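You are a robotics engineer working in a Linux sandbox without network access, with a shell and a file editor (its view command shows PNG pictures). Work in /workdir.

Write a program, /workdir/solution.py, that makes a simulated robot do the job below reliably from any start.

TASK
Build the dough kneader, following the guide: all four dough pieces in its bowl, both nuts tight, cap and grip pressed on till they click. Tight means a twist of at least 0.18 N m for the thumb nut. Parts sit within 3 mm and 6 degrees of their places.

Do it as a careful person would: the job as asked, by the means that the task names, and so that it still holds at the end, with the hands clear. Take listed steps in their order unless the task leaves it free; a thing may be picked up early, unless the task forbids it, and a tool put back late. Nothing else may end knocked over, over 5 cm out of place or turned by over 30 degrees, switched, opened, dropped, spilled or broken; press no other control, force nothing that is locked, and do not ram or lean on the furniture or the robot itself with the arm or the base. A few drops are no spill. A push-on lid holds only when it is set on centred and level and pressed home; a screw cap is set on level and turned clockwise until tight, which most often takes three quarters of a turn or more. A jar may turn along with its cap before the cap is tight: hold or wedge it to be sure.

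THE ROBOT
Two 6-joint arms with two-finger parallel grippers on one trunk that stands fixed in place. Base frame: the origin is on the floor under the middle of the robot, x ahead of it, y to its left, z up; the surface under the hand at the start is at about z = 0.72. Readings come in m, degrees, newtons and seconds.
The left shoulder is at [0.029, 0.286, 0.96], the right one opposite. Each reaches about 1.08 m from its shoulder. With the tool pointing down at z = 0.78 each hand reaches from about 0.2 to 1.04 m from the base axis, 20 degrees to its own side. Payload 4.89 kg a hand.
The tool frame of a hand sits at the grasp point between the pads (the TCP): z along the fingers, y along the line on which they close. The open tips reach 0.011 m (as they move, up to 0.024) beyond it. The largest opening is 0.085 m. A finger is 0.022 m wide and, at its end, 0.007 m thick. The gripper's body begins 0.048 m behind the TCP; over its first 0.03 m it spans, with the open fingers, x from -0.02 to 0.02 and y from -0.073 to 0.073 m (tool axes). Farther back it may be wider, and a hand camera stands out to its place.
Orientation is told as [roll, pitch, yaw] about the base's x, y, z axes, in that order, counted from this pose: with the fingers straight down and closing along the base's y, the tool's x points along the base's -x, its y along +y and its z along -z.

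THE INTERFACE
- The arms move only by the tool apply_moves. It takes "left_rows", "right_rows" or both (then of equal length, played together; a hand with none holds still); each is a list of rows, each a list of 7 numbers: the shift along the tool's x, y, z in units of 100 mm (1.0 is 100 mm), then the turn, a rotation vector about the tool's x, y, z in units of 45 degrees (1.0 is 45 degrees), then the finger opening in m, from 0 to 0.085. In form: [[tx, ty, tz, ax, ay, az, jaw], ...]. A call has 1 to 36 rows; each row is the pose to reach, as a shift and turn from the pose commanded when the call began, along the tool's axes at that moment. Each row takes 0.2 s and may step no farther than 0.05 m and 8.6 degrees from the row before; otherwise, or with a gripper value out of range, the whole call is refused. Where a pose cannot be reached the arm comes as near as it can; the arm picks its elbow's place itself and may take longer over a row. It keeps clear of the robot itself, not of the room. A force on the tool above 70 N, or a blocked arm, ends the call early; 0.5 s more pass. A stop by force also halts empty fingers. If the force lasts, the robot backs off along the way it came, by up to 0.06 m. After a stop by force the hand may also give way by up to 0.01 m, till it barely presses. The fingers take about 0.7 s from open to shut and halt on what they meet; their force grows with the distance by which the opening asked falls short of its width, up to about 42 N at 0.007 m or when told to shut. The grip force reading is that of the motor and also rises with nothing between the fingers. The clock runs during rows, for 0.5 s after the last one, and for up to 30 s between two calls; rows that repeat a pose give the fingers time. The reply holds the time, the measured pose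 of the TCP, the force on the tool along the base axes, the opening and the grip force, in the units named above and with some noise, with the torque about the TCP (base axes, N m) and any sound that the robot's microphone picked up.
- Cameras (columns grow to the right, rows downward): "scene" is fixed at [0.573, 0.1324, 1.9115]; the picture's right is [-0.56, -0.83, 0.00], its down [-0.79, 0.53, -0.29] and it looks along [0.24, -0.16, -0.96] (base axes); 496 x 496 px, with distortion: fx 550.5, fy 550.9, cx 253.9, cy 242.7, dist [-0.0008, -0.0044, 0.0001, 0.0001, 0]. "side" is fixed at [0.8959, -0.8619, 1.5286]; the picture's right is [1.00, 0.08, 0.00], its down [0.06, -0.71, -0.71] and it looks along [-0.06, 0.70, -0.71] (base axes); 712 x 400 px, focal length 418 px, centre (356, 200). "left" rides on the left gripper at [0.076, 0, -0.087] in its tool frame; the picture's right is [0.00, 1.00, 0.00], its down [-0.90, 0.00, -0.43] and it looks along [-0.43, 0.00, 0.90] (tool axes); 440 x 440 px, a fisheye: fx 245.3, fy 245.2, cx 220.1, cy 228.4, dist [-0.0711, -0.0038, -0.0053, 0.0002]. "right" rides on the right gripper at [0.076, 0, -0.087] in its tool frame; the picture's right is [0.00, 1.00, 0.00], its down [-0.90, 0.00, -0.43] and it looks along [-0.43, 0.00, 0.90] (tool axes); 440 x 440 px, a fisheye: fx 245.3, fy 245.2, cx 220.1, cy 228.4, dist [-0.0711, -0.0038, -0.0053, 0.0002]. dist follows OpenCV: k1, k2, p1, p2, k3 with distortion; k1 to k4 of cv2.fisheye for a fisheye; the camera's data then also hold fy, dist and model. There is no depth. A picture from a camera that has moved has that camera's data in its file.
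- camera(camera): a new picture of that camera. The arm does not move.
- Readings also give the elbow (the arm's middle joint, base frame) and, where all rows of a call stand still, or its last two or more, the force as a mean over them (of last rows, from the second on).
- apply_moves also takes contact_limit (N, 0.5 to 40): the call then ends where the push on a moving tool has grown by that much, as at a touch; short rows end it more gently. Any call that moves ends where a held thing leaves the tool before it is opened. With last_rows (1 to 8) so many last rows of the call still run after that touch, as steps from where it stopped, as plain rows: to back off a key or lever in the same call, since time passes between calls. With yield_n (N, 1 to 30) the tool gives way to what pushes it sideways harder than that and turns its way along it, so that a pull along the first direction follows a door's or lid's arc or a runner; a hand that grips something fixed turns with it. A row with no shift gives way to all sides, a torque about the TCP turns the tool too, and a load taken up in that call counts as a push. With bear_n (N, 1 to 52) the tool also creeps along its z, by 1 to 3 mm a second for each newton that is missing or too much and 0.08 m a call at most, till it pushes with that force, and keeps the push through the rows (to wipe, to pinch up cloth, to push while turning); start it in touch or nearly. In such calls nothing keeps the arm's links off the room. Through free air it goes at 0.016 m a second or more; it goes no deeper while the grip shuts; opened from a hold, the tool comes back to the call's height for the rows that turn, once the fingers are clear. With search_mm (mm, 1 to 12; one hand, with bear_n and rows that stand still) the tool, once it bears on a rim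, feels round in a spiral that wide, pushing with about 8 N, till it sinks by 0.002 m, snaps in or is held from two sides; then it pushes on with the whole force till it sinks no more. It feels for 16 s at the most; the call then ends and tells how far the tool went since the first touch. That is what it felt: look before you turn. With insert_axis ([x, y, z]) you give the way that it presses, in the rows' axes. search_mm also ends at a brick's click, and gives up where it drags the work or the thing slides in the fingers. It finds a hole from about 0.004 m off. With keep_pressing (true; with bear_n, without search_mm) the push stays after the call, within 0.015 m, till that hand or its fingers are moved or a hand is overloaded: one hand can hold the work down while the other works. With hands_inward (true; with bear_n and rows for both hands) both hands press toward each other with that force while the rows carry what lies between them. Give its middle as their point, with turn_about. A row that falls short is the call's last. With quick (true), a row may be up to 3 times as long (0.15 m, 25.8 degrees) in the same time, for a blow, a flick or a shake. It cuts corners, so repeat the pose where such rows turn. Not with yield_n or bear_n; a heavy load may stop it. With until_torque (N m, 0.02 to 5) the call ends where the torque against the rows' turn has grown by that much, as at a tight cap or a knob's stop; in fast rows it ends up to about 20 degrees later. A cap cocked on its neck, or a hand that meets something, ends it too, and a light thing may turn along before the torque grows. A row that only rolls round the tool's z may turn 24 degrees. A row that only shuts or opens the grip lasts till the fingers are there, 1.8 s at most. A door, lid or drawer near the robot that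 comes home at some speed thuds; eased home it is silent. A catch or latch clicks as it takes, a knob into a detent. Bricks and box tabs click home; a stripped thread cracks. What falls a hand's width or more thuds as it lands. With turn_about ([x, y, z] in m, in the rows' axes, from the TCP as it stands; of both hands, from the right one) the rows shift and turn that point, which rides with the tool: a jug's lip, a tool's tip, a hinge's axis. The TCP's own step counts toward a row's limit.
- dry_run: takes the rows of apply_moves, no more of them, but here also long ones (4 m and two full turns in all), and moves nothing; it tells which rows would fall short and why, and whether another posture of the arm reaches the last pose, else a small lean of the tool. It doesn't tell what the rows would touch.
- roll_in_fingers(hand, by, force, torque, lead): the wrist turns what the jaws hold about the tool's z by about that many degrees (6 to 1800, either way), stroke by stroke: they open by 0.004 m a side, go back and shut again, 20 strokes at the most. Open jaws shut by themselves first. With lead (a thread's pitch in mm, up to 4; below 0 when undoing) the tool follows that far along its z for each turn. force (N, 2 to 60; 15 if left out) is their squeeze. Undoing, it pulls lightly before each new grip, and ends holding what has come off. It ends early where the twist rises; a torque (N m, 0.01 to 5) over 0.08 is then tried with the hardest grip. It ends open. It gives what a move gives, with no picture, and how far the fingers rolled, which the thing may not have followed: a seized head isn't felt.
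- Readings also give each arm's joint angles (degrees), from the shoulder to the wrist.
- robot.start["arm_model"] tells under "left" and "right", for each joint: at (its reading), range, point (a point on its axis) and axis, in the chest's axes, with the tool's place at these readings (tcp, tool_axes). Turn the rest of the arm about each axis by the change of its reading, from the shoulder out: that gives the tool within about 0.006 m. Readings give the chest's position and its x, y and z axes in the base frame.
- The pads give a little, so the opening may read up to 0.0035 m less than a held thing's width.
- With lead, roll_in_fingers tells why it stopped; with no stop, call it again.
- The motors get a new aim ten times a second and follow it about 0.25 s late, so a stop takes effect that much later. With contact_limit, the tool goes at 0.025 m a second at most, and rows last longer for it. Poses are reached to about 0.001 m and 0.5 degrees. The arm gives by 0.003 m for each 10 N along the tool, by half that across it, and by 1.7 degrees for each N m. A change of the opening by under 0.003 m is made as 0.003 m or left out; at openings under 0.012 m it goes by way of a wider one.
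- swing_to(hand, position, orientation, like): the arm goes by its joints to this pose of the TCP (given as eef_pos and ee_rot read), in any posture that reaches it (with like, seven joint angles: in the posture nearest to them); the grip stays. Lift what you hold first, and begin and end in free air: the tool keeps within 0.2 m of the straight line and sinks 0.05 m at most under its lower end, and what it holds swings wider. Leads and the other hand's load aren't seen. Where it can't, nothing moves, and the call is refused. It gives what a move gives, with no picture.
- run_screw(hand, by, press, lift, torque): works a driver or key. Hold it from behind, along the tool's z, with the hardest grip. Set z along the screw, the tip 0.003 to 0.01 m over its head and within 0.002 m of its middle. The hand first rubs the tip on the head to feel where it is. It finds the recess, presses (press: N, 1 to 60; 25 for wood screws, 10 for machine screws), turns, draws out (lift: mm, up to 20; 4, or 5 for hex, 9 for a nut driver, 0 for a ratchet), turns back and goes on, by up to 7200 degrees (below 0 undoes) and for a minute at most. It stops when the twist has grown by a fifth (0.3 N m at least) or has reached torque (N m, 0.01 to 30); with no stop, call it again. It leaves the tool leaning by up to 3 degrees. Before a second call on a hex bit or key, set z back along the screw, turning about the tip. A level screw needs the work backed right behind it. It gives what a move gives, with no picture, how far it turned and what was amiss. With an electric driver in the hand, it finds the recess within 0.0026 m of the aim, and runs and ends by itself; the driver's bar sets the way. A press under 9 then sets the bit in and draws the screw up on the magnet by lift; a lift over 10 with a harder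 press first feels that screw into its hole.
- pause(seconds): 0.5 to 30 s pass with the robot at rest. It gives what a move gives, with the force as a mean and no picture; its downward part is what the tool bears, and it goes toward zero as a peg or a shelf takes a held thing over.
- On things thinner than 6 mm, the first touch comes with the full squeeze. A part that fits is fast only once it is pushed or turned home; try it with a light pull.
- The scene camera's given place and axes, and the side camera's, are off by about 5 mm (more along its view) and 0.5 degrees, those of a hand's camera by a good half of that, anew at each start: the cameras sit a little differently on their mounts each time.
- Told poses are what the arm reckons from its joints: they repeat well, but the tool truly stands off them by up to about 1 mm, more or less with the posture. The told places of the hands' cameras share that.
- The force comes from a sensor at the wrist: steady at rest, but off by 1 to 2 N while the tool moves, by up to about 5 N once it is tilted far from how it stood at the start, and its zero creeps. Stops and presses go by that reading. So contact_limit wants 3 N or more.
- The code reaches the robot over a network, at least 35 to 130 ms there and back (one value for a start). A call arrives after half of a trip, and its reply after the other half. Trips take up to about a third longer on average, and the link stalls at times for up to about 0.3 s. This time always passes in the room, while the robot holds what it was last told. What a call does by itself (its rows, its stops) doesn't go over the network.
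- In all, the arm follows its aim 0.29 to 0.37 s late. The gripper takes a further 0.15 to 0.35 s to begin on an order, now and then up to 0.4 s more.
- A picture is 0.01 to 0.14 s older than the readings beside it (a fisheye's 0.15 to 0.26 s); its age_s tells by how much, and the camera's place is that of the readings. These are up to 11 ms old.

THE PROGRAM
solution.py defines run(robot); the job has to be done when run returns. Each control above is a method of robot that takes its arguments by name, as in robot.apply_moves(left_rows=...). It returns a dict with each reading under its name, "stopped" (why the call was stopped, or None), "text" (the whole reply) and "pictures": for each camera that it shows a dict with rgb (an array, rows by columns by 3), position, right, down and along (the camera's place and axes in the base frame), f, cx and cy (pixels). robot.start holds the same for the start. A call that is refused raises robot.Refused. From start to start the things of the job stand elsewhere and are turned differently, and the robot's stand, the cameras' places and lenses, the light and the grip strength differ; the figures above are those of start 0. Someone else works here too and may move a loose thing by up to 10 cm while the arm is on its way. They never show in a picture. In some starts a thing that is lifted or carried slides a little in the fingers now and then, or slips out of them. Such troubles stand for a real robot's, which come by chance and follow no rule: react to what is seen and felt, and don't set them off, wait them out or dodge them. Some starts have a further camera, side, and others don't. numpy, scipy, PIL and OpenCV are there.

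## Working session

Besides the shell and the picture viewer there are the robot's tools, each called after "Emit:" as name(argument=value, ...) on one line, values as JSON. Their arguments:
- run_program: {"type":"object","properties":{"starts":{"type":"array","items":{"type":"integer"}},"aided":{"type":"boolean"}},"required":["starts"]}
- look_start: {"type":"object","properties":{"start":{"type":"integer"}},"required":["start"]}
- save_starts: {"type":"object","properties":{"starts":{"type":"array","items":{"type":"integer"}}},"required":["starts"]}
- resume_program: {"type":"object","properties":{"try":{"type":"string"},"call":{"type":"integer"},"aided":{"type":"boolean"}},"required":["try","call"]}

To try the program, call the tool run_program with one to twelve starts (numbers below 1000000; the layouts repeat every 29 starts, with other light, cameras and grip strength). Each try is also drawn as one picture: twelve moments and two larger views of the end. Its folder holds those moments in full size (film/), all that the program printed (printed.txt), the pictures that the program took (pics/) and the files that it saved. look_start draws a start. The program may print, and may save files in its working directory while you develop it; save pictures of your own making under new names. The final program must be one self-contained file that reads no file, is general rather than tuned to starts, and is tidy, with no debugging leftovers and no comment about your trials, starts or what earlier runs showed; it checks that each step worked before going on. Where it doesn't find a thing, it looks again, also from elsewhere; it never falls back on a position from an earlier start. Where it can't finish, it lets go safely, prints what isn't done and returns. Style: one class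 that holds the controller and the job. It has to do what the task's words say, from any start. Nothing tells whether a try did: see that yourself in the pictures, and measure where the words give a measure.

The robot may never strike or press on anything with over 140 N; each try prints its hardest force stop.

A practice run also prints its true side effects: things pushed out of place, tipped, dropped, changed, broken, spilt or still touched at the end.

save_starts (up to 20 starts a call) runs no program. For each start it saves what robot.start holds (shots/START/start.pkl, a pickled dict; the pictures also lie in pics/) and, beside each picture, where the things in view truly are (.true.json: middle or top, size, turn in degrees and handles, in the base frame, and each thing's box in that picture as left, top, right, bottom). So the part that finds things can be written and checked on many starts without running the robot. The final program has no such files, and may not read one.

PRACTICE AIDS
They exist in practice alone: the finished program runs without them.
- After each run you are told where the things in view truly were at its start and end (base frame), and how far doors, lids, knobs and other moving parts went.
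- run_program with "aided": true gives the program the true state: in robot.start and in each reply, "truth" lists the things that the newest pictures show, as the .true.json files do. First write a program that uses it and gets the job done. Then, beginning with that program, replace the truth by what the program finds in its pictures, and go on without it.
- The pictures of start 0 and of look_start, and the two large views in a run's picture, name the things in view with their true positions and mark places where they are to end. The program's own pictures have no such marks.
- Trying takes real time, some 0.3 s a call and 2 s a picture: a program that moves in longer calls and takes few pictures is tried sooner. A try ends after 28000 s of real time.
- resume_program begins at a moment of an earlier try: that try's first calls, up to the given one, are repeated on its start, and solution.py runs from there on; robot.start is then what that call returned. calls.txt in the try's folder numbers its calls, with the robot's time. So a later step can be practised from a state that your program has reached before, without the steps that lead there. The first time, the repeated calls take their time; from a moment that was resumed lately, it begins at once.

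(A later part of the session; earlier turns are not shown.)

```bash
cd /workdir && cat src/e_ctl.py | sed -n 1,620p
```

```text
# ---------------------------------------------------------------- the controller and the job

WIDE_OPEN = 0.085
GUIDE_ORDER = ("bowl", "paddle", "dough", "bar", "nut", "bush", "crank", "cap", "grip")
SEARCH_ORDER = ("base", "bowl", "bar", "paddle", *["dough"] * 4, "crank", "nut", "nut", "bush", "cap", "grip")
WORK_AREA = (-0.36, -0.58), (0.27, 0.58)
LEAST_MATCH = 0.36
NUT_TORQUE, THREAD_PITCH = 0.26, 1.25
NUT_OPENING = PINCHES["nut"][0].width + FINGER_PLAY
MOST_FALL = 5 * MM
MOST_SLIDE = 5 * MM
LYING = {"nut": 90, "bush": 90, "cap": 90, "grip": 86}


def seating(parent, height, entry, slack, slant):
    return SimpleNamespace(parent=parent, height=height * MM, entry=entry * MM, slack=slack * MM, slant=slant)


# The part that centres each part; in mm, its seat's height over the base's foot, from how much higher it is
# led in and how much higher it may rest before it is made fast; and how far off its axis the tool may point.
SEATINGS = {
    "bowl": seating("base", 20, 8, 3, 30), "paddle": seating("bowl", 24, 16, 3, 30),
    "bar": seating("base", 114, 46, 3, 15), "nut": seating("base", 126, 12, 9.5, 0),
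    "bush": seating("bar", 115, 45, 3, 15), "crank": seating("bush", 136.6, 24, 3, 15),
    "cap": seating("bush", 152.5, 8, 4, 15), "grip": seating("crank", 151, 21, 7, 15),
}
FASTENED = ("nut", "cap", "grip")
FIRM = ("bowl", "paddle", "bar", "bush", "crank")


class Setback(Exception):
    """A step went wrong in a way that calls for a new look and another try."""


class KneaderBuilder:
    def __init__(self, robot):
        self.robot = robot
        self.readings = dict(robot.start)
        self.opening = {hand: WIDE_OPEN for hand in HANDS}
        self.mounts = {hand: make_mount() for hand in HANDS}
        self.parked = set()
        self.active = HANDS[0]
        self.board = None
        self.ground = WARY_GROUND
        self.things = [make_thing(kind, np.eye(4), lost=True) for kind in SEARCH_ORDER]
        self.held = None
        self.in_hand = np.eye(4)
        self.pinch_width = 0.0
        self.grip_force = 0.0
        self.clicked = False

    # ------------------------------------------------------------ readings and plain moves

    def call(self, control, **arguments):
        try:
            reply = getattr(self.robot, control)(**arguments)
        except self.robot.Refused as refusal:
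            raise Setback(f"{control} was refused: {refusal}") from refusal
        self.readings.update(reply)
        sounds = " ".join(line for line in reply["text"].splitlines() if line.startswith("heard"))
        self.clicked |= "snap" in sounds or "click" in sounds
        if "pop" in sounds:
            self.part("cap").fast = self.part("cap").done = False
        return reply

    def tool(self, hand):
        axes = Rotation.from_euler("xyz", self.readings[hand + "_ee_rot"], degrees=True).as_matrix()
        return frame(self.readings[hand + "_eef_pos"], axes) @ TOOL_DOWN

    def joints(self, hand):
        return np.delete(self.readings[hand + "_joint angles"], 2)

    def width(self, hand):
        return self.readings[hand + "_gripper_width"]

    def finger_force(self, hand):
        return self.readings[hand + "_finger_force"]

    def follow(self, hand, poses, **options):
        """Takes the tool through these poses. Returns why it was stopped, if it was."""
        for first in range(0, len(poses), 36):
            steps = inverse(self.tool(hand)) @ np.array(poses[first:first + 36])
            rows = [[*(step[:3, 3] / 0.1), *(rotation_vector(step) / 45), self.opening[hand]] for step in steps]
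            stopped = self.call("apply_moves", **{hand + "_rows": np.round(rows, 5).tolist()}, **options)["stopped"]
            if self.held and not self.holding(hand):
                self.held.pose, self.held.lost, self.held = self.tool(hand) @ self.in_hand, True, None
                raise Setback("the part slipped out of the fingers")
            if stopped:
                return stopped
        return None

    def line(self, hand, goal, step=0.02, **options):
        start = self.tool(hand)
        way, swing = goal[:3, 3] - start[:3, 3], rotation_vector(inverse(start) @ goal)
        count = int(max(np.linalg.norm(way) / step, np.linalg.norm(swing) / 5)) + 1
        poses = [frame(k / count * way) @ start @ turn(swing, k / count) for k in range(1, count + 1)]
        return self.follow(hand, poses + [goal], **options)

    def ease(self, hand, goal, step=5 * MM, limit=5):
        """A slow move that is to meet nothing."""
        if self.line(hand, goal, step, contact_limit=limit):
            raise Setback("something is in the hand's way")

    def stand(self, hand, rows, **options):
        return self.follow(hand, [self.tool(hand)] * rows, **options)

    def set_fingers(self, hand, opening):
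        self.opening[hand] = float(opening)
        self.stand(hand, 4)

    def holding(self, hand):
        if self.held.kind == "dough":
            return self.finger_force(hand) > 0.4 * self.grip_force
        return abs(self.width(hand) - self.pinch_width) < 3.2 * MM

    def picture(self, hand):
        picture = self.call("camera", camera=hand)["pictures"][hand]
        return make_view(picture, self.tool(hand), self.width(hand), self.mounts[hand])

    # ------------------------------------------------------------ travel

    def parts(self, kind):
        return [thing for thing in self.things if thing.kind == kind]

    def part(self, kind):
        return self.parts(kind)[0]

    def others(self, *left_out):
        """The things whose places are known."""
        left_out = (self.held, *left_out, *(self.assembly() if self.part("base").lost else ()))
        return [thing for thing in self.things if not thing.lost and not any(thing is other for other in left_out)]

    def assembly(self):
        """The parts that have been put on the base."""
        return [thing for thing in self.things if thing.placed]

    def relief(self, *left_out):
        """What stands about. As long as a tall part's place is not known, it may stand anywhere."""
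        found = {thing.kind for thing in self.things if not thing.lost}
        ground = self.ground if {"base", "bowl", "paddle"} <= found else np.maximum(self.ground, 0.15)
        return make_relief(self.board, ground, self.others(*left_out))

    def bulk(self, hand):
        """Points of the gripper and of what it holds, in the tool's frame."""
        if self.held:
            return np.concatenate([hand_points(self.width(hand)), carry(self.in_hand, self.held.shape.cloud[::3])])
        return hand_points(self.width(hand), self.opening[hand])

    def cross(self, hand, goal):
        poses = route(hand, self.joints(hand), arm_joints(hand, goal), self.bulk(hand), self.relief())
        if poses is None:
            raise Setback("there is no free way for the arm")
        self.go_along(hand, poses)

    def go_along(self, hand, poses):
        for first in range(0, len(poses), 20):
            stopped = self.follow(hand, poses[first:first + 20] + poses[-1:] * 2 * (first + 20 >= len(poses)))
            if stopped:
                raise Setback(stopped)

    def park(self, hand):
        if hand not in self.parked:
            self.opening[hand] = WIDE_OPEN
            self.cross(hand, shift(0.45, -0.52 * arm_side(hand)[0], 1.05) @ TOOL_DOWN)
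            self.parked.add(hand)

    def travel(self, hand, goal):
        """Takes the tool over whatever stands in the way to the goal, or to the nearest free air above it."""
        self.park(OTHER[hand])
        self.parked.discard(hand)
        self.active = hand
        self.cross(hand, goal)

    # ------------------------------------------------------------ looking

    def close_views(self, hand, thing, count=3, slants=(15, 30, 45)):
        """Pictures of a thing from near by, and from as different sides as the arm can reach."""
        self.opening[hand] = WIDE_OPEN
        target, relief, rest = centre(thing), self.relief(), self.relief(thing)
        choices = []
        for farther in (0, 0.04, 0.08, 0.14):
            distance = 0.15 + 1.1 * thing.shape.radius + farther
            for choice in viewpoints(hand, target, distance, self.bulk(hand), relief, slants):
                ray = target - np.arange(thing.shape.radius, distance, 0.004)[:, None] * choice.sight
                choice.flaw = 200 * farther + 100 * (headroom(rest, rest.near, ray) < 0)
                choice.flaw += 0.04 * np.abs(choice.joints - self.joints(hand)).max()
                choices.append(choice)
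            if sum(choice.flaw < 100 for choice in choices) > 40:
                break
        if not choices:
            raise Setback("there is no place to look from")
        chosen = [min(choices, key=lambda choice: choice.flaw + abs(angle_between(choice.sight, -Z) - 40) / 3)]
        while len(chosen) < count:
            chosen.append(max(choices, key=lambda choice: min(
                55, *(angle_between(choice.sight, other.sight) for other in chosen)) - choice.flaw))
        chosen.sort(key=lambda choice: choice.joints[5])
        if abs(chosen[-1].joints[5] - self.joints(hand)[5]) < abs(chosen[0].joints[5] - self.joints(hand)[5]):
            chosen.reverse()
        views = []
        for choice in chosen:
            self.travel(hand, choice.tool)
            views.append(self.picture(hand))
        return views

    def high_views(self, stops):
        """Pictures from above of places on the board's map, given as (x, y, the side to look from)."""
        views, relief = [], self.relief()
        for hand in (OTHER[self.active], self.active):
            for x, y, side in stops:
                target, azimuth = carry(self.board.pose, np.array([x, y, 0])), heading(self.board.pose[:3, 0]) + side
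                if nearer_hand(target) == hand:
                    self.opening[hand] = WIDE_OPEN
                    choices = viewpoints(hand, target, 0.31, self.bulk(hand), relief, (15, 25, 35, 45))
                    if choices:
                        best = max(choices, key=lambda c: np.cos(np.radians(c.azimuth - azimuth)) - 1.5 * c.sight[2])
                        self.travel(hand, best.tool)
                        views.append(self.picture(hand))
        return views

    def survey(self, twist=0):
        """Pictures of the whole work area, each place from two sides."""
        stops = []
        for column, y in enumerate(np.linspace(0.42, -0.42, 5)):
            way = 1 if column % 2 else -1
            stops += [(x, y, side * way + twist) for x, side in ((0.08, 45), (0.08, -45), (-0.18, -90), (-0.18, 120))[::way]]
        return self.high_views(stops)

    def find_parts(self):
        """Finds the board, calibrates the hands' cameras on it, and finds the parts."""
        self.board = find_board([
            make_view(picture, self.tool(name), self.width(name)) if name in HANDS else make_view(picture)
            for name, picture in self.readings["pictures"].items()])
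        views, level = self.survey(), np.eye(6)[:, [0, 1, 5]]
        fit(self.board, views, (12, 8, 5), freedom=level)
        for mount in self.mounts.values():
            own = [view for view in views if view.mount is mount]
            if own:
                calibrate(make_thing("board", self.board.pose), own, (8, 5, 3, 2, 1.5, 1))
        fit(self.board, views, (3, 2, 1), freedom=level)
        self.take_stock(views)
        return True

    def take_stock(self, views):
        """Searches the pictures for all parts that lie loose."""
        mosaic = make_mosaic(self.board, views, *WORK_AREA)
        for thing in self.things:
            thing.lost |= not (thing.placed or thing.done)
        for kind in dict.fromkeys(SEARCH_ORDER):
            missing = [thing for thing in self.parts(kind) if thing.lost]
            finds = search(mosaic, kind, self.others(), len(missing) + 3) if missing else []
            for thing, find in zip(missing, finds):
                self.note_pose(thing, find.pose)
                thing.match, thing.lost = find.match, find.match < 0.25

    def note_pose(self, thing, pose):
        """The base takes its parts along. It looks the same when turned half round."""
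        if thing.kind == "base":
            pose = pose @ turn(Z, 180 * (pose[:3, 0] @ thing.pose[:3, 0] < 0))
            for part in self.assembly():
                part.pose = pose @ inverse(thing.pose) @ part.pose
        thing.pose = pose

    def follow_assembly(self, hand, views, doubtful=None):
        """Measures the base and its parts anew, as this hand sees them: first as one body, then one by one."""
        base = self.part("base")
        firm = [thing for thing in self.assembly() if thing.kind in FIRM and thing is not doubtful]
        seen = fit(double(base), views, (5, 3, 2), self.others(base, *firm), give=(0.003, 0.005), riders=map(double, firm))
        if seen.match < LEAST_MATCH:
            base.lost = True
            raise Setback("the base is not where it was")
        self.note_pose(base, seen.pose)
        base.hand = hand
        for thing in (base, *firm):
            give = (0.001, 0.003 if thing is base else 0.03)
            seen = fit(double(thing), views, (2, 1.5, 1), self.others(thing), give=give)
            if seen.match > LEAST_MATCH:
                thing.pose = seen.pose

    def inspect(self, hand, thing):
        """Measures a thing from near by. Tells whether it is there."""
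        if thing.placed and thing.kind == "dough":
            return self.count_dough(hand, thing)
        views = self.close_views(hand, thing)
        if thing.placed:
            self.follow_assembly(hand, views, thing)
        guesses, others = [thing.pose], self.others(thing)
        if thing.shape.radius < 0.03 and not thing.placed:
            guesses += [frame(centre(thing) - carry(rest, thing.shape.centre)) @ rest for rest in rest_poses(thing.kind)]
        seen = best_fit([make_thing(thing.kind, pose) for pose in guesses], views, others)
        twins = [other for other in others if other.kind == thing.kind]
        if seen.match < LEAST_MATCH or any(np.linalg.norm(centre(seen) - centre(twin)) < 0.012 for twin in twins):
            return False
        if seen.match > 0.45 and thing.kind != "dough" and not thing.placed:
            calibrate(seen, views, (1.5, 1), others)
        self.note_pose(thing, settled(seen, thing.placed))
        thing.match, thing.hand = seen.match, hand
        return True

    def count_dough(self, hand, newest):
        """Looks into the bowl, and tells whether this piece is there besides those put in before."""
        bowl = self.part("bowl")
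        views = self.close_views(hand, bowl, slants=(5, 15))
        self.follow_assembly(hand, views)
        pieces = [piece for piece in self.parts("dough") if piece.done] + [newest]
        for heights in ((0.004,), (0.004, 0.015, 0.027)):
            guesses = [make_thing("dough", bowl.pose @ turn(Z, yaw) @ shift(0.039, 0, height))
                       for yaw in range(0, 360, 20) for height in heights]
< truncated lines 310-349 >
...g)[::len(YAWS)]:
            thing.pose, thing.lost, thing.placed = seat @ shift(0, 0, SEATINGS[thing.kind].slack / 2), False, True
            if self.inspect(hand, thing):
                return True
            thing.lost, thing.placed = True, False
        return False

    def glance(self, view, thing, riders=(), covers=()):
        """Tells whether a single picture shows the thing, with its riders, still in its place."""
        seen = fit(double(thing), [view], (4, 2), (*covers, *self.others(thing, *riders)), np.eye(6)[:, [0, 1, 5]],
                   riders=map(double, riders))
        return seen.match > 0.29 and np.linalg.norm(centre(seen) - centre(thing)) < 4.5 * MM

    def check_hold(self, hand, at_base=False):
        """Sees whether the part has slid or swung between the pads, and whether the base has stayed where it was."""
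        views, tool = [self.picture(hand)], self.tool(hand)
        if self.held.kind != "dough":
            sliding = np.kron(np.eye(2), tool[:3, :3])[:, [0, 2, 4]]
            down = unit(tool[:3, [0, 2]] @ -tool[2, [0, 2]])
            guesses = [make_thing(self.held.kind, frame(slide * MM * down) @ tool @ self.in_hand) for slide in (0, 0, 3, 6, 10)]
            still = fit(guesses[0], views, (2, 1), freedom=sliding, give=(0.0002, 0.003))
            slid = max((fit(guess, views, (5, 3, 2, 1), freedom=sliding, give=(0.002, 0.1)) for guess in guesses[1:]),
                       key=lambda guess: guess.match)
            if slid.match > max(still.match + 0.06, LEAST_MATCH):
                self.in_hand = inverse(tool) @ slid.pose
        base, firm = self.part("base"), [thing for thing in self.assembly() if thing.kind in FIRM]
        if at_base and not self.glance(views[0], base, firm, [make_thing(self.held.kind, tool @ self.in_hand)]):
            if not self.held.alarmed:
                self.held.alarmed, base.hand = True, None
                raise Setback("the base seems to have moved")

    # ------------------------------------------------------------ where the parts belong

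    def seats(self, part):
        """The poses in which the part sits in its place."""
        base, rule = self.part("base").pose, SEATINGS[part.kind]
        parent = inverse(base) @ self.part(rule.parent).pose
        spots, yaws = [parent[:3, 3]], YAWS
        if part.kind == "nut":
            taken = [carry(inverse(base), centre(nut))[0] for nut in self.others(part) if nut.kind == "nut" and nut.placed]
            spots = [x * MM * X for x in (-POST_X, POST_X) if not any(x * other > 0 for other in taken)]
        elif part.kind == "grip":
            spots = [carry(parent, np.array([CRANK_PIN_X, 0, 30]) * MM)]
        elif part.kind in ("paddle", "bar"):
            yaws = (0, 180)
        elif part.kind == "crank":
            blades = heading((inverse(base) @ self.part("paddle").pose)[:3, 0])
            yaws = (blades, blades + 180)
        return np.array([base @ shift(x, y, rule.height) @ turn(Z, yaw) for x, y, _ in spots for yaw in yaws])

    def misfit(self, part, pose):
        """By how much a pose of the part lies beside its seat and above it, and leans or is turned against it."""
        errors = [inverse(seat) @ pose for seat in self.seats(part)]
        error = min(errors, key=lambda e: np.linalg.norm(e[:3, 3]) + 1e-4 * np.linalg.norm(rotation_vector(e)))
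        turned = abs(heading(error[:3, 0])) if part.kind in ("paddle", "bar") else 0
        return np.hypot(*error[:2, 3]), error[2, 3], max(lean(error), turned)

    def in_place(self, part):
        """Whether the part is seen on its seat. One that was felt or heard to take is allowed more for the seeing."""
        if part.kind == "dough":
            x, y, z = carry(inverse(self.part("bowl").pose), centre(part))
            return part.placed and np.hypot(x, y) < 0.065 and 0 < z < 0.07
        beside, above, askew = np.array(self.misfit(part, part.pose)) / (2 if part.fast else 1)
        rule = SEATINGS[part.kind]
        return beside < 2.6 * MM and abs(above) < rule.slack and askew < (5 if part.kind in ("paddle", "bar") else 10)

    def plan_fitting(self, hand, part, relief):
        """A grasp that brings the part straight to its place, or None."""
        if part.kind == "dough":
            return self.plan_dough(hand, part, relief)
        seats, rule = self.seats(part), SEATINGS[part.kind]
        pins = (seats @ [CRANK_PIN_X * MM, 0, 0, 1])[:, :3]
        costs = -100 * reach_to(OTHER[hand], pins) if part.kind == "crank" else 0
        return choose_transfer(hand, part, relief, seats, costs, rule.slant, rise=rule.entry + 0.012)

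    def plan_dough(self, hand, dough, relief):
        """A grasp of the dough, and the lowest pose to let it go in over a free quarter of the bowl."""
        transfer = choose_transfer(hand, dough, relief, dough.pose[None], most_gap=np.inf)
        if not transfer:
            return None
        paddle = aligned(self.part("paddle").pose, Z)
        there = [centre(other) for other in self.others(dough) if other.kind == "dough" and other.placed]
        quarters = [paddle @ turn(Z, yaw) @ shift(0.04, 0, 0.017) for yaw in (45, 135, 225, 315)]
        quarters.sort(key=lambda quarter: -min([1] + [np.linalg.norm(quarter[:3, 3] - other) for other in there]))
        leans = [turn(Z, way) @ turn(Y, tilt) @ turn(Z, yaw) for tilt in (0, 10, 20, 30)
                 for way in ((-60, -30, 0, 30, 60) if tilt else (0,)) for yaw in YAWS]
        pinched = frame(-carry(inverse(transfer.grasp), dough.shape.centre))
        tools = np.array([quarter @ swing @ TOOL_DOWN @ pinched for quarter in quarters[:4 - len(there)] for swing in leans])
        room = working_room(transfer.width)
        lifts = np.array([LEAST_GAP - headroom(relief, relief.near, carry(tool, room)) for tool in tools]).clip(0)
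        tools[:, 2, 3] += lifts
        costs = awkwardness(hand, tools, 0.08) + np.where(lifts > 0.045, np.inf, lifts / (4 * MM))
        if np.isinf(costs.min()):
            return None
        transfer.goal = tools[costs.argmin()] @ inverse(transfer.grasp)
        return transfer

    def plan_staging(self, hand, part, relief):
        """A grasp that brings the part to a free spot near the hand that is to fit it, or None.

        It is stood upright if that can be, else laid so that it can be stood up next, else left as it lies.
        """
        taker = nearer_hand(centre(self.part("base")))
        spots = free_spots(relief, part, hand, taker)
        if not spots:
            return None
        costs = np.repeat(np.arange(len(spots)), len(YAWS))
        upright = laid_out(spots, resting(part.kind, 0, 0, 0))
        transfer = choose_transfer(hand, part, relief, upright, costs, most_gap=MOST_FALL)
        if not transfer and part.kind in LYING:
            rest, spins = resting(part.kind, LYING[part.kind], 0, 0), (0, 45, 90, 135)
            lying = np.concatenate([laid_out(spots, rest @ turn(Z, spin)) for spin in spins])

            @functools.cache
            def can_stand_up(index):
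                return choose_transfer(taker, make_thing(part.kind, lying[index]), relief, upright, most_gap=MOST_FALL)

            transfer = choose_transfer(hand, part, relief, lying, np.tile(costs, len(spins)), most_gap=MOST_FALL,
                                       suits=lambda index: can_stand_up(index % len(upright)))
        return transfer or choose_transfer(hand, part, relief, laid_out(spots, lowered(part)), costs, most_gap=MOST_FALL)

    # ------------------------------------------------------------ handling

    def approach(self, hand, thing, goal):
        """Goes to a pose close to a thing, with a last look to see that it still lies there."""
        self.travel(hand, goal)
        if not self.glance(self.picture(hand), thing):
            raise Setback(f"the {thing.kind} has moved")
        self.ease(hand, goal)

    def pick(self, hand, part, transfer):
        grasp, goal, self.pinch_width = transfer.grasp, part.pose @ transfer.grasp, transfer.width
        self.opening[hand] = transfer.width + FINGER_PLAY
        before = goal @ shift(0, 0, -standoff(part.kind, grasp, transfer.width))
        part.tried.append(goal)
        self.approach(hand, part, before)
        self.ease(hand, goal @ shift(0, 0, -2 * MM), 4 * MM)
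        self.line(hand, goal, MM, contact_limit=3)
        if part.kind == "dough":
            self.squeeze_softly(hand)
        else:
            self.set_fingers(hand, 0)
        self.in_hand, self.grip_force = inverse(self.tool(hand)) @ part.pose, self.finger_force(hand)
        self.in_hand[1, 3] = inverse(grasp)[1, 3]
        self.held, part.placed, part.fast = part, False, False
        if not self.holding(hand) or self.grip_force < 0.9:
            self.held = None
            self.set_fingers(hand, transfer.width + FINGER_PLAY)
            self.line(hand, before, 0.01)
            raise Setback(f"the fingers missed the {part.kind}")
        self.ease(hand, shift(0, 0, 0.015) @ self.tool(hand), limit=20)

    def squeeze_softly(self, hand):
        """Closes the fingers just into the dough, each time in one go: in small steps they would overshoot."""
        wide = self.opening[hand]
        for opening in (36, 34, 32, 30, 28):
            if self.opening[hand] != wide:
                self.set_fingers(hand, wide)
            self.set_fingers(hand, opening * MM)
            if self.finger_force(hand) > 1.2:
                break

    def tool_for(self, pose):
        return pose @ inverse(self.in_hand)

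    def let_go(self, hand, placed):
        part, self.held = self.held, None
        part.pose, part.placed, part.hand = self.tool(hand) @ self.in_hand, placed, hand
        self.set_fingers(hand, self.pinch_width + FINGER_PLAY)
        back = min(standoff(part.kind, inverse(self.in_hand), self.pinch_width), 0.035)
        self.line(hand, self.tool(hand) @ shift(0, 0, -back), 0.007)

    def set_down(self, hand, goal, placed=False):
        self.travel(hand, self.tool_for(shift(0, 0, 0.02) @ goal))
        self.check_hold(hand, at_base=placed)
        self.ease(hand, self.tool_for(shift(0, 0, 0.02) @ goal))
        if not self.line(hand, self.tool_for(shift(0, 0, 4 * MM) @ goal), 3 * MM, contact_limit=4):
            self.line(hand, self.tool_for(goal), MM, contact_limit=3)
        self.let_go(hand, placed)

    def bear_down(self, hand, force, **options):
        axis = self.tool(hand)[:3, :3].T @ -self.part("base").pose[:3, 2]
        self.stand(hand, 12, bear_n=force, insert_axis=np.round(axis, 4).tolist(), **options)

    def insert(self, hand, seat):
        """Lowers the held part onto its seat, and feels for the way in where it stops short."""
        part, rule = self.held, SEATINGS[self.held.kind]

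        def over(height):
            return self.tool_for(seat @ shift(0, 0, height))

        def height():
            return (inverse(seat) @ self.tool(hand) @ self.in_hand)[2, 3]

        self.travel(hand, over(rule.entry + 0.015))
        self.check_hold(hand, at_base=True)
        self.ease(hand, over(rule.entry + 0.015))
        self.clicked = False
        if not self.line(hand, over(rule.entry + 0.004), 3 * MM, contact_limit=4):
            self.line(hand, over(-3 * MM), 1.5 * MM, contact_limit=4)
        if height() > rule.slack and part.kind != "nut":
            self.check_hold(hand)
        for allowance in (0, MOST_SLIDE, MOST_SLIDE):
            if height() > rule.slack + allowance:
                self.bear_down(hand, 8, search_mm=4)
        if height() > rule.slack + MOST_SLIDE:
            self.line(hand, over(rule.entry + 0.015), 4 * MM, contact_limit=15)
            raise Setback(f"the {part.kind} does not go onto its seat")
        if part.kind == "nut":
            self.held, part.placed, part.hand = None, True, hand
            self.tighten(hand, part, seat)
            return
        if part.kind == "cap" and not self.clicked:
            self.bear_down(hand, 26)
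        part.fast = self.clicked
        self.relieve(hand)
        self.let_go(hand, placed=True)

    def relieve(self, hand):
        """Takes the push off whatever the tool bears on."""
        push = self.readings[hand + "_ft_force"][2]
        if push > 4:
            self.line(hand, shift(0, 0, (push - 2) * 0.55 * MM) @ self.tool(hand), 2 * MM)

    def tighten(self, hand, nut, seat):
        """Turns the nut between the fingers till it takes the torque."""
        for _ in range(5):
            stopped = self.call("roll_in_fingers", hand=hand, by=720, lead=THREAD_PITCH, torque=NUT_TORQUE)["stopped"]
            nut.fast = "torque" in (stopped or "")
            nut.pose = self.tool(hand) @ self.in_hand
            if stopped or (inverse(seat) @ nut.pose)[2, 3] < -1.5 * MM:
                break
        self.set_fingers(hand, NUT_OPENING)
        self.line(hand, self.tool(hand) @ shift(0, 0, -0.025), 0.007)

    def poses_over(self, hand, part, height):
        """Upright tool poses whose fingertips are at this height on the part's axis, the handiest first."""
        seat, opening = frame(part.pose[:3, 3], self.part("base").pose[:3, :3]), self.opening[hand]
        tools = np.array([seat @ turn(Z, yaw) @ shift(0, 0, height + fingertip(opening)) @ TOOL_DOWN for yaw in YAWS])
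        relief, points = self.relief(part), hand_points(opening)
        lifts = np.array([lift_needed(hand, tool, points, relief) for tool in tools])
        costs = awkwardness(hand, tools, 0.02) + lifts / MM
        if np.isinf(costs.min()):
            raise Setback(f"the {part.kind} is out of reach")
        return tools[np.argsort(costs)[:np.isfinite(costs).sum()]]

    def come_down(self, hand, goal):
        self.travel(hand, goal @ shift(0, 0, -0.02))
        self.ease(hand, goal @ shift(0, 0, -0.02))
        self.ease(hand, goal, 3 * MM)

    def plan_steadying(self, hand, tools):
        """One of these poses for this hand, and a way for the other to hold the cap down meanwhile, if there is one."""
        helper, cap, relief = OTHER[hand], self.part("cap"), self.relief()
        self.park(helper)
        rear = unit(flat(centre(cap) - centre(self.part("grip"))))
        presses = press_aslant(helper, carry(cap.pose, top_of(cap) * Z) + 3 * MM * rear, relief)
        for tool in tools:
            ends = arm_joints(hand, np.array([tool @ shift(0, 0, -0.02), tool @ shift(0, 0, 0.01)]))
            arm = np.concatenate([arm_hull(hand, joints, hand_points(0)) for joints in ends])
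            way = reach_past(helper, self.joints(helper), presses, arm, relief)
            if way:
                return tool, way
        return tools[0], None

    @contextlib.contextmanager
    def steadying(self, hand, way):
        """Holds the cap down with this hand's shut fingers, since a push on the crank's end would pry it off."""
        self.opening[hand] = 0.0
        self.parked.discard(hand)
        self.go_along(hand, way.poses)
        try:
```

```bash
cd /workdir && sed -n 305,355p src/e_ctl.py
```

```text
        self.follow_assembly(hand, views)
        pieces = [piece for piece in self.parts("dough") if piece.done] + [newest]
        for heights in ((0.004,), (0.004, 0.015, 0.027)):
            guesses = [make_thing("dough", bowl.pose @ turn(Z, yaw) @ shift(0.039, 0, height))
                       for yaw in range(0, 360, 20) for height in heights]
            finds = [fit(guess, views, (7, 4, 3), self.others(*pieces), np.eye(6)[:, :3]) for guess in guesses]
            finds = distinct(sorted((find for find in finds if find.match > LEAST_MATCH), key=lambda find: -find.score), 0.028)
            if len(finds) >= len(pieces):
                for piece, find in zip(pieces, finds):
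                    piece.pose, piece.match, piece.placed, piece.lost = find.pose, find.match, True, False
                return True
        return False

    def locate(self, thing):
        """Measures a thing where it should be, else looks round that place, and then everywhere."""
        if not thing.lost and self.inspect(thing.hand if thing.placed else nearer_hand(centre(thing)), thing):
            return
        thing.lost, thing.placed, thing.fast = True, False, False
        x, y = np.clip(carry(inverse(self.board.pose), centre(thing))[:2], (-0.25, -0.47), (0.12, 0.47))
        around = [(x + 0.05 * np.cos(np.radians(a)), y + 0.05 * np.sin(np.radians(a)), a) for a in (-135, -45, 45, 135)]
        for twist in (None, 25, -50):
            if twist is None:
                mosaic = make_mosaic(self.board, self.high_views(around), (x - 0.17, y - 0.17), (x + 0.17, y + 0.17))
            else:
                mosaic = make_mosaic(self.board, self.survey(twist), *WORK_AREA)
            for find in search(mosaic, thing.kind, self.others(), 6)[:3]:
                if find.rating > 0.25 or thing.kind == "base":
                    self.note_pose(thing, find.pose)
                    thing.lost = False
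                    if self.inspect(nearer_hand(centre(thing)), thing):
                        return
                    thing.lost = True
            if self.find_on_seat(thing):
                return
        raise LookupError(f"the {thing.kind} is not to be found")

    def find_on_seat(self, thing):
        """Tells whether a part whose turn has come has dropped into its place."""
        base = self.part("base")
        if base.lost or thing is not self.next_part():
            return False
        hand = nearer_hand(centre(base))
        if thing.kind == "dough":
            return self.count_dough(hand, thing)
        for seat in self.seats(thing)[::len(YAWS)]:
            thing.pose, thing.lost, thing.placed = seat @ shift(0, 0, SEATINGS[thing.kind].slack / 2), False, True
            if self.inspect(hand, thing):
                return True
            thing.lost, thing.placed = True, False
        return False
```

```bash
cd /workdir && sed -n 612,815p src/e_ctl.py
```

```text
        return tools[0], None

    @contextlib.contextmanager
    def steadying(self, hand, way):
        """Holds the cap down with this hand's shut fingers, since a push on the crank's end would pry it off."""
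        self.opening[hand] = 0.0
        self.parked.discard(hand)
        self.go_along(hand, way.poses)
        try:
            self.ease(hand, way.before)
            self.ease(hand, way.over)
            self.line(hand, shift(0, 0, -6 * MM) @ way.touch, 1.5 * MM, contact_limit=4)
            self.bear_down(hand, 45, keep_pressing=True)
            yield
        finally:
            self.relieve(hand)
            self.line(hand, way.over, 3 * MM)
            self.line(hand, way.before, 0.01)
            self.go_along(hand, way.poses[::-1])
            self.parked.add(hand)

    def press_home(self, hand, part):
        """Presses on the part with the shut fingers, harder and harder till it clicks."""
        self.opening[hand] = 0.0
        tools = self.poses_over(hand, part, top_of(part) + 3 * MM)
        goal, way = self.plan_steadying(hand, tools) if part.kind == "grip" else (tools[0], None)
        self.come_down(hand, goal)
        with self.steadying(OTHER[hand], way) if way else contextlib.nullcontext():
            self.clicked = False
            self.line(hand, goal @ shift(0, 0, 8 * MM), MM, contact_limit=4)
            for force in (16, 21, 26, 31, 37, 44, 52):
                if not self.clicked:
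                    self.bear_down(hand, force)
            part.fast = self.clicked
            self.relieve(hand)
            self.line(hand, goal @ shift(0, 0, -0.015), 4 * MM)

    def fasten(self, hand, part):
        """Makes a part fast that rests on its seat. A nut that has jammed on its way down is backed off first."""
        if part.kind == "nut":
            self.opening[hand] = NUT_OPENING
            goal = self.poses_over(hand, part, 5 * MM)[0]
            self.come_down(hand, goal)
            self.in_hand = inverse(goal) @ part.pose
            if part.fast:
                self.call("roll_in_fingers", hand=hand, by=-720, lead=-THREAD_PITCH)
            self.tighten(hand, part, self.seats(part)[0])
        else:
            self.press_home(hand, part)

    def recover(self):
        """After a setback, puts what the hand still holds back where it was taken from."""
        if self.held:
            self.set_down(self.active, self.held.pose)

    # ------------------------------------------------------------ the steps of the guide

    def nuts_within_reach(self, hand, base, margin):
        posts = [base @ shift(x * MM, 0, 0.18) @ TOOL_DOWN for x in (-POST_X, POST_X)]
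        outer = [frame(margin * unit(flat(post[:3, 3] - arm_side(hand)[1]))) @ post for post in posts]
        return bool(np.all(arm_joints(hand, np.array(outer))[:, 2] > JOINT_LIMITS[0, 2]))

    def plan_pull(self, hand, base):
        """The shift that brings the base's studs into reach and sweeps aside the least, and the parts in its way."""
        pulls = []
        for way in (turn(Z, yaw)[:3, 0] for yaw in range(0, 360, 10)):
            for length in np.arange(0.01, 0.2, 0.005):
                if self.nuts_within_reach(hand, frame(length * way) @ base.pose, 0.028):
                    swept = [make_thing("base", frame(part * way) @ base.pose) for part in np.arange(length + 0.01, 0, -0.01)]
                    taken = widened(make_relief(self.board, FLOOR, swept).exact - FLOOR, 0.012) > 0
                    in_way = [thing for thing in self.others(base) if taken[footprint(self.board, thing)].any()]
                    cost = length + 2 * sum(thing.shape.radius for thing in in_way)
                    pulls.append(SimpleNamespace(way=way, length=length, swept=swept, in_way=in_way, cost=cost))
                    break
        return min(pulls, key=lambda pull: pull.cost)

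    def pull_base(self, hand, base, pull):
        """Pinches the wall of the base's ring and draws the base along."""
        wall = self.opening[hand] = 22 * MM
        relief, points = self.relief(), hand_points(wall)
        middle = aligned(frame(carry(base.pose, 0.022 * Z)) @ turn(Z, heading(pull.way)), base.pose[:3, 2])
        asides = np.repeat(np.arange(-50, 51, 10), 2)
        tools = np.array([middle @ turn(Z, aside) @ shift(RING_RADIUS * MM, 0, fingertip(wall)) @ turn(Z, yaw) @ TOOL_DOWN
                          for aside, yaw in zip(asides, itertools.cycle((90, -90)))])
        lifts = np.array([lift_needed(hand, tool, points, relief) for tool in tools])
        tool = tools[np.argmin(awkwardness(hand, tools) + lifts / MM + (asides / 30) ** 2)]
        self.approach(hand, base, shift(0, 0, 0.02) @ tool)
        self.line(hand, shift(0, 0, -8 * MM) @ tool, 1.5 * MM, contact_limit=4)
        self.line(hand, shift(0, 0, 3 * MM) @ self.tool(hand), MM)
        self.set_fingers(hand, 0)
        start = self.tool(hand)
        if 1.5 * MM < self.width(hand) < 8 * MM:
            self.line(hand, frame((pull.length + 0.003) * middle[:3, 0]) @ start, 4 * MM, contact_limit=35)
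        base.pose = frame(flat((self.tool(hand) - start)[:3, 3])) @ base.pose
        self.set_fingers(hand, wall)
        self.line(hand, shift(0, 0, 0.02) @ self.tool(hand), 4 * MM)

    def set_up_base(self):
        """Works toward a base whose studs an upright hand can reach. Tells whether it can."""
        base = self.part("base")
        self.locate(base)
        base.done = bool(self.assembly()) or self.nuts_within_reach(base.hand, base.pose, 0.012)
        if base.done:
            return True
        self.find_lost()
        pull = self.plan_pull(base.hand, base)
        for part in pull.in_way:
            self.locate(part)
            relief, crowded = self.relief(part), make_relief(self.board, self.ground, self.others(part) + pull.swept)
            goals = laid_out(free_spots(crowded, part, part.hand, base.hand), lowered(part))
            transfer = choose_transfer(part.hand, part, relief, goals, most_gap=MOST_FALL)
            if not transfer:
                raise Setback(f"the {part.kind} lies in the way of the base")
            self.pick(part.hand, part, transfer)
            self.set_down(part.hand, transfer.goal)
        self.pull_base(base.hand, base, pull)
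        return False

    def find_lost(self):
        for thing in self.things:
            if thing.lost:
                self.locate(thing)

    def next_part(self):
        return next((part for kind in GUIDE_ORDER for part in self.parts(kind) if not part.done), None)

    def advance(self, part):
        """Looks at the part and brings it one step nearer to its place. Tells whether it is done."""
        base, self.ground = self.part("base"), WARY_GROUND
        if (base.lost or not base.done) and not self.set_up_base():
            return False
        self.locate(part)
        hand = part.hand
        if self.in_place(part):
            part.placed = True
            part.done = part.kind not in FASTENED or part.fast
            if part.kind == "nut" and self.misfit(part, part.pose)[1] > 2.5 * MM:
                part.done = False
            if not part.done:
                self.fasten(hand, part)
                return False
            return True
        self.find_lost()
        for self.ground in (WARY_GROUND, BARE_GROUND):
            fitting = self.plan_fitting(hand, part, self.relief(part))
            if fitting and base.hand != hand:
                self.follow_assembly(hand, self.close_views(hand, base))
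                fitting = self.plan_fitting(hand, part, self.relief(part))
            transfer = fitting or self.plan_staging(hand, part, self.relief(part))
            if transfer:
                break
        else:
            raise Setback(f"there is no way to take hold of the {part.kind}")
        self.pick(hand, part, transfer)
        if fitting and part.kind != "dough":
            self.insert(hand, transfer.goal)
        else:
            self.set_down(hand, transfer.goal, placed=bool(fitting))
        return False

    def persist(self, step, *arguments):
        """Repeats a step till it tells that it is done. Where setbacks pile up, all loose parts are sought anew."""
        troubles, stale = ["it does not come to an end"], False
        for _ in range(14):
            try:
                self.recover()
                if stale and self.board:
                    stale = False
                    self.take_stock(self.survey())
                if step(*arguments):
                    return
            except Setback as setback:
                troubles.append(setback)
                stale = len(troubles) % 3 == 0
        raise Setback(troubles[-1])

    def withdraw(self):
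        """Puts down what the hand still holds, and takes both hands clear."""
        with contextlib.suppress(Setback):
            self.recover()
        if self.held:
            hand, self.held = self.active, None
            self.line(hand, shift(0, 0, -0.3) @ self.tool(hand), 5 * MM, contact_limit=4)
            self.set_fingers(hand, self.pinch_width + FINGER_PLAY)
        for hand in (self.active, OTHER[self.active]):
            with contextlib.suppress(Setback):
                self.park(hand)

    def run(self):
        try:
            self.persist(self.find_parts)
            self.persist(self.set_up_base)
            while part := self.next_part():
                self.persist(self.advance, part)
            print("The kneader is built.")
        except (Setback, LookupError) as trouble:
            left = [part.kind for kind in ("base", *GUIDE_ORDER) for part in self.parts(kind) if not part.done]
            print(f"Not done: {', '.join(left)} ({trouble}).")
        finally:
            self.withdraw()


def run(robot):
    KneaderBuilder(robot).run()
```

```bash
cd /workdir && cat dev/z_dev.py; cat /tmp/p2.py; cat tools/mk.py tools/lg.sh tools/full.py
```

```text
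import pickle, time, traceback, base64, os
NAMES = {'kneader base': 'base', 'kneader bowl': 'bowl', 'dough paddle': 'paddle', 'dough piece': 'dough', 'cross bar': 'bar',
         'brass bush': 'bush', 'crank arm': 'crank', 'thumb nut': 'nut', 'red cap': 'cap', 'wooden grip': 'grip'}
LOG = open('log.txt', 'w')
def log(*a): LOG.write(' '.join(str(x) for x in a) + '\n'); LOG.flush()
def mm(v): return '[' + ' '.join(f'{x * 1000:.1f}' for x in v) + ']'
_fit = fit
FITS = [None]
def fit(thing, views, widths=(6, 3, 1.5, 1), *a, **k):
    before = thing.pose
    out = _fit(thing, views, widths, *a, **k)
    if FITS[0] and not (FITS[0] == 'follow_assembly' and len(widths) == 3 and widths[0] == 2 and out.match > 0.42):
        ch = inverse(before) @ out.pose
        log('     fit', FITS[0], thing.kind, f'match {out.match:.2f} score {out.score:.0f} moved', mm(centre(out) - carry(before, out.shape.centre)),
            'rot', np.round(rotation_vector(ch), 1))
    return out


class Dev(KneaderBuilder):
    def __init__(self, robot):
        super().__init__(robot)
        self.n = 0; self.truth = []; self.t0 = time.process_time(); self.quiet = False; self.pics = 0
        self.note_truth(robot.start)

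    def note_truth(self, reply):
        for t in reply.get('truth') or []:
            if t['name'] in NAMES:
                k, c = NAMES[t['name']], np.array(t['centre'])
                same = [u for u in self.truth if u[0] == k]
                near = min(same, key=lambda u: np.linalg.norm(u[1] - c), default=None)
                if near is None or (np.linalg.norm(near[1] - c) > 0.015 and len(same) < SEARCH_ORDER.count(k)):
                    self.truth.append([k, c, t]); continue
                d = np.linalg.norm(near[1] - c)
                if d > 0.0025 and not (self.held and self.held.kind == k) and not (k in ('dough', 'nut') and d > 0.015):
                    log('     TRUTH moved', k, mm(c - near[1]), 'to', mm(c), t['yaw'], t['tilt'])
                if not (k in ('dough', 'nut') and d > 0.015): near[1:] = c, t
        if reply.get('truth'): self.latest = reply['truth']

    def versus(self, kind, pose):
        c = carry(pose, SHAPES[kind].centre)
        T = [t for t in getattr(self, 'latest', []) if NAMES.get(t['name']) == kind]
        if not T: return f'at {mm(c)} lean {lean(pose):.1f}'
        t = min(T, key=lambda t: np.linalg.norm(t['centre'] - c))
        return f"at {mm(c)} lean {lean(pose):.1f} yaw {heading(pose[:3, 0]):.0f} | minus truth {mm(c - t['centre'])} tilt {t['tilt']} yaw {t['yaw']}"

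    def call(self, control, **arguments):
        self.n += 1
        reply = super().call(control, **arguments)
        self.note_truth(reply)
        if control == 'camera':
            self.pics += 1
            h = arguments['camera']
            with open('views.pkl', 'ab') as f:
                pickle.dump(dict(n=self.n, hand=h, tool=self.tool(h), w=self.width(h), mount=self.mounts[h].pose, tag=FITS[0], truth=reply.get('truth'),
                                 p={k: v for k, v in reply['pictures'][h].items() if k != 'rgb'}, held=self.held and self.held.kind, in_hand=self.in_hand,
                                 board=self.board.pose, things=[(t.kind, t.pose, t.placed, t.lost, t is self.held) for t in self.things]), f)
            if not self.quiet: log('   #', self.n, 'camera')
            return reply
        hand = arguments.get('hand') or ('left' if 'left_rows' in arguments else 'right')
        extra = ' | '.join(l for l in reply['text'].split('\n') if not l.startswith(('left_', 'right_', 'chest', 'time_s', 'left joints', 'right joints', 'stopped', 'truth')))
        if not self.quiet or reply['stopped'] or extra.strip():
            o = {k: (len(v) if k.endswith('rows') else v) for k, v in arguments.items() if k != 'insert_axis'}
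            r = reply
            log('   #', self.n, f"{r['time_s']:.0f}s", ' '.join(f'{k.replace("_rows", "")}={v}' for k, v in o.items()), mm(r[hand + '_eef_pos']), r[hand + '_ee_rot'], 'F', r[hand + '_ft_force'],
                'T', r[hand + '_torque'], f"w {r[hand + '_gripper_width'] * 1000:.1f} f {r[hand + '_finger_force']}", ('STOP ' + r['stopped'][:150]) if r['stopped'] else '', extra[:200])
        return reply

    def go_along(self, hand, goal):
        q, self.quiet = self.quiet, True
        try: super().go_along(hand, goal)
        finally: self.quiet = q

    def close_views(self, *a, **k):
        q, self.quiet = self.quiet, True
        try: return super().close_views(*a, **k)
        finally: self.quiet = q; log('   views till #', self.n)

    def high_views(self, *a, **k):
        q, self.quiet = self.quiet, True
        try: return super().high_views(*a, **k)
        finally: self.quiet = q; log('   high views till #', self.n)

    def find_parts(self):
        if getattr(self, 'resumed', False): return
        super().find_parts()
        for t in self.things: log('  found', t.kind, f'{t.match:.2f}', mm(centre(t)), f'{lean(t.pose):.0f}')

    def inspect(self, hand, thing):
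        ok = super().inspect(hand, thing)
        log('  inspect', hand, thing.kind, 'placed' if thing.placed else '', ok, f'{thing.match:.2f}', self.versus(thing.kind, thing.pose))
        return ok

    def in_place(self, part):
        ok = super().in_place(part)
        if part.placed or ok: log('  in_place', part.kind, ok, '' if part.kind == 'dough' else np.round(np.array(self.misfit(part, part.pose)) * [1000, 1000, 1], 1), 'fast', part.fast)
        return ok

    def persist(self, step, *arguments):
        def logged(*a):
            name = step.__name__ + ' ' + ' '.join(x.kind for x in a if hasattr(x, 'kind'))
            log(f"== {name} call {self.n} t {self.readings['time_s']:.0f} cpu {time.process_time() - self.t0:.0f} pics {self.pics}")
            self.save()
            try: return step(*a)
            except Setback as e:
                log('  SETBACK', e); raise
        return super().persist(logged, *arguments)

    def save(self):
        def plain(t): return {k: v for k, v in vars(t).items() if k != 'shape'}
        state = {k: v for k, v in vars(self).items() if k in ('opening', 'mounts', 'parked', 'active', 'in_hand', 'pinch_width', 'n')}
        os.makedirs('state', exist_ok=True)
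        with open('states.pkl', 'ab') as f: pickle.dump((state, plain(self.board), [plain(t) for t in self.things]), f)

    def restore(self, blob):
        state, board, things = pickle.loads(base64.b64decode(blob))
        vars(self).update(state); self.resumed = True
        def rich(d):
            t = make_thing(d['kind'], d['pose']); vars(t).update(d); return t
        self.board, self.things = rich(board), [rich(t) for t in things]


def _wrap(name, fits=False, show=None):
    def method(self, *a, **k):
        log('  >', name, *[x.kind if hasattr(x, 'kind') else x for x in a if hasattr(x, 'kind') or isinstance(x, str)])
        old, FITS[0] = FITS[0], name if fits else None
        try: return getattr(KneaderBuilder, name)(self, *a, **k)
        finally:
            FITS[0] = old
            if show and self.held: log('     held', self.versus(self.held.kind, self.tool(self.active) @ self.in_hand))
    if hasattr(KneaderBuilder, name): setattr(Dev, name, method)

for _n in ('pick', 'insert', 'set_down', 'fasten', 'tighten', 'pull_base', 'let_go', 'press_home'): _wrap(_n)
for _n in ('glance', 'follow_assembly'): _wrap(_n, True)
_wrap('check_hold', True, True)
RESUME = None


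def run(robot):
    b = Dev(robot)
    if RESUME: b.restore(RESUME)
    try: b.run()
    except Exception:
        log(traceback.format_exc()); print(traceback.format_exc()[-600:])
    log(f"END call {b.n} t {b.readings['time_s']:.0f} cpu {time.process_time() - b.t0:.0f} pics {b.pics}")
import sys; sys.path.insert(0,'/workdir/tools')
from full import *
cv2.setNumThreads(1)
class R: start={}
def tl(t): return f'tilt{angle_between(t[:3,2],-Z):.0f}'
for n in sys.argv[1].split(','):
    bp,m,T=pickle.load(open(f'/tmp/cal2_{n}.pkl','rb'))
    b=KneaderBuilder(R); b.board=make_thing('board',bp); b.things=[make_thing(k,p) for k,p in T]
    for t in b.things: t.pose=settled(t,False)
    base=b.part('base'); H=nearer_hand(centre(base))
    ok=b.nuts_within_reach(H,base.pose,0.012)
    print('== start',n,'layout',int(n)%29,H,'reach ok',ok,[t.kind for t in b.things].count('dough'))
    if not ok:
        t0=time.time(); pull=b.plan_pull(H,base); print('   pull',round(pull.length,3),round(heading(pull.way)),[t.kind for t in pull.in_way],round(time.time()-t0,1))
        for part in pull.in_way:
            hand=nearer_hand(centre(part)); crowded=make_relief(b.board,b.ground,b.others(part)+pull.swept)
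            tr=choose_transfer(hand,part,b.relief(part),laid_out(free_spots(crowded,part,hand,H),lowered(part)),most_gap=MOST_FALL)
            print('    moved',tr and tr.goal[:3,3].round(3)); part.pose=tr.goal
        base.pose=frame(pull.length*pull.way)@base.pose
    for kind in GUIDE_ORDER:
        for part in b.parts(kind):
            out=f'{kind} lean{lean(part.pose):.0f}:'
            for it in range(5):
                t0=time.time(); hand=nearer_hand(centre(part))
                for b.ground in (WARY_GROUND,BARE_GROUND):
                    f=b.plan_fitting(hand,part,b.relief(part)); tr=f or b.plan_staging(hand,part,b.relief(part))
                    if tr: break
                if not tr: out+=f' NONE({hand},{time.time()-t0:.1f}s)'; part.pose=b.seats(part)[0] if kind!='dough' else part.pose; part.placed=True; break
                out+=f" [{hand[0]} {'FIT' if f else 'stage'}{'' if b.ground is WARY_GROUND else ' bare'} w{tr.width*1000:.0f} {tl(part.pose@tr.grasp)}>{tl(tr.goal@tr.grasp)} ->lean{lean(tr.goal):.0f}"
                if kind=='dough' and f: out+=f" gap{(lowest(make_thing('dough',tr.goal))-b.part('bowl').pose[2,3]-0.0035)*1000:.0f}"
                out+=f' {time.time()-t0:.1f}s]'
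                part.pose=tr.goal
                if f: part.placed=True; break
                part.pose=settled(part,False)
            if 'stage' in out or 'NONE' in out or 'bare' in out: print('  ',out,flush=True)
    grip=b.part('grip'); hand=nearer_hand(centre(grip)); hand=H; helper=OTHER[hand]; b.opening[hand]=0; b.parked={helper}; b.ground=WARY_GROUND
    b.readings[helper+'_joint angles']=np.insert(arm_joints(helper,shift(0.45,-0.52*arm_side(helper)[0],1.05)@TOOL_DOWN),2,0)
    t0=time.time(); tools=b.poses_over(hand,grip,top_of(grip)+0.003); tool,way=b.plan_steadying(hand,tools)
    print('   steady',centre(b.part('cap')).round(3),'crank',round(heading(b.part('crank').pose[:3,0])),'worker',arm_joints(hand,tool).round(),way and (tl(way.touch),round(heading(way.touch[:3,2])),arm_joints(helper,way.touch).round(),'cam up' if way.touch[2,0]>0 else 'cam down'),round(time.time()-t0,1),flush=True)
"""mk.py RUN CALL [extra.py]: solution.py that resumes from the state saved at that call."""
import sys,pickle,base64,glob
run,call=sys.argv[1],int(sys.argv[2])
f=open(f'/workdir/runs/{run}/states.pkl','rb'); S=None
while True:
    try: s=pickle.load(f)
    except EOFError: break
    if s[0]['n']==call: S=s
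assert S
src=''.join(open(p).read() for p in sorted(glob.glob('/workdir/src/*.py')))+open('/workdir/dev/z_dev.py').read()
src=src.replace('RESUME = None','RESUME = '+repr(base64.b64encode(pickle.dumps(S)).decode()))
for e in sys.argv[3:]: src+='\n\n'+open(e).read()
open('/workdir/solution.py','w').write(src); compile(src,'s','exec'); print('ok')
#!/bin/bash
# lg.sh run from to  : compact log
sed -e 's/contact_limit/cl/' -e 's/stopped in row \([0-9]*\) ([a-z]* hand): the force on the tool changed.*/touch r\1/' -e 's/; the commanded pose.*one//' -e 's/follow_assembly/fa/' -e 's/right/R/g' -e 's/left/L/g' -e 's/ T \[[^]]*\]//' /workdir/runs/$1/log.txt | cut -c1-210 | awk -v a="$2" -v b="$3" 'BEGIN{on=(a=="")} a!="" && $0 ~ a {on=1} on && b!="" && $0 ~ b && seen {exit} on{print; seen=1}'
import sys,pickle,json,glob,time,numpy as np,cv2
sys.path.insert(0,'/workdir/tools')
from mont import montage
import os
src=''.join(open(f).read() for f in sorted(glob.glob('/workdir/src/*.py')))
name=f'fullsrc{os.getpid()}'
open(f'/tmp/{name}.py','w').write(src); sys.path.insert(0,'/tmp')
exec(f'from {name} import *')
M=sys.modules[name]
import atexit; atexit.register(lambda: os.remove(f'/tmp/{name}.py'))
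def tool_of(r,h): return frame(r[h+'_eef_pos'],Rotation.from_euler('xyz',r[h+'_ee_rot'],degrees=True).as_matrix())@TOOL_DOWN
def draw(view,things,scale=2,box=None,others=True):
    im=cv2.resize(view.image.clip(0,255).astype(np.uint8)[:,:,::-1],None,fx=scale,fy=scale,interpolation=cv2.INTER_CUBIC)
    for t in things:
        sh=outline(t,camera_pose(view)[:3,3],[o for o in things if o is not t and o.kind!='board'] if others else ())
        if len(sh)==0: continue
        px=project(view,carry(t.pose,t.shape.points[sh])); px=px[in_picture(view,px)]
        for p in (px+.5)*scale-.5: 
            im[int(round(p[1])),int(round(p[0]))]=(0,255,0)
            if scale<=2: im[int(round(p[1]))+1,int(round(p[0]))]=(0,255,0)
    if box is not None:
        c=(project(view,box[0])*scale).astype(int); r=box[1]
        im=cv2.copyMakeBorder(im,r,r,r,r,0); c=np.clip(c,0,440*scale); im=im[c[1]:c[1]+2*r,c[0]:c[0]+2*r]
    return im
```

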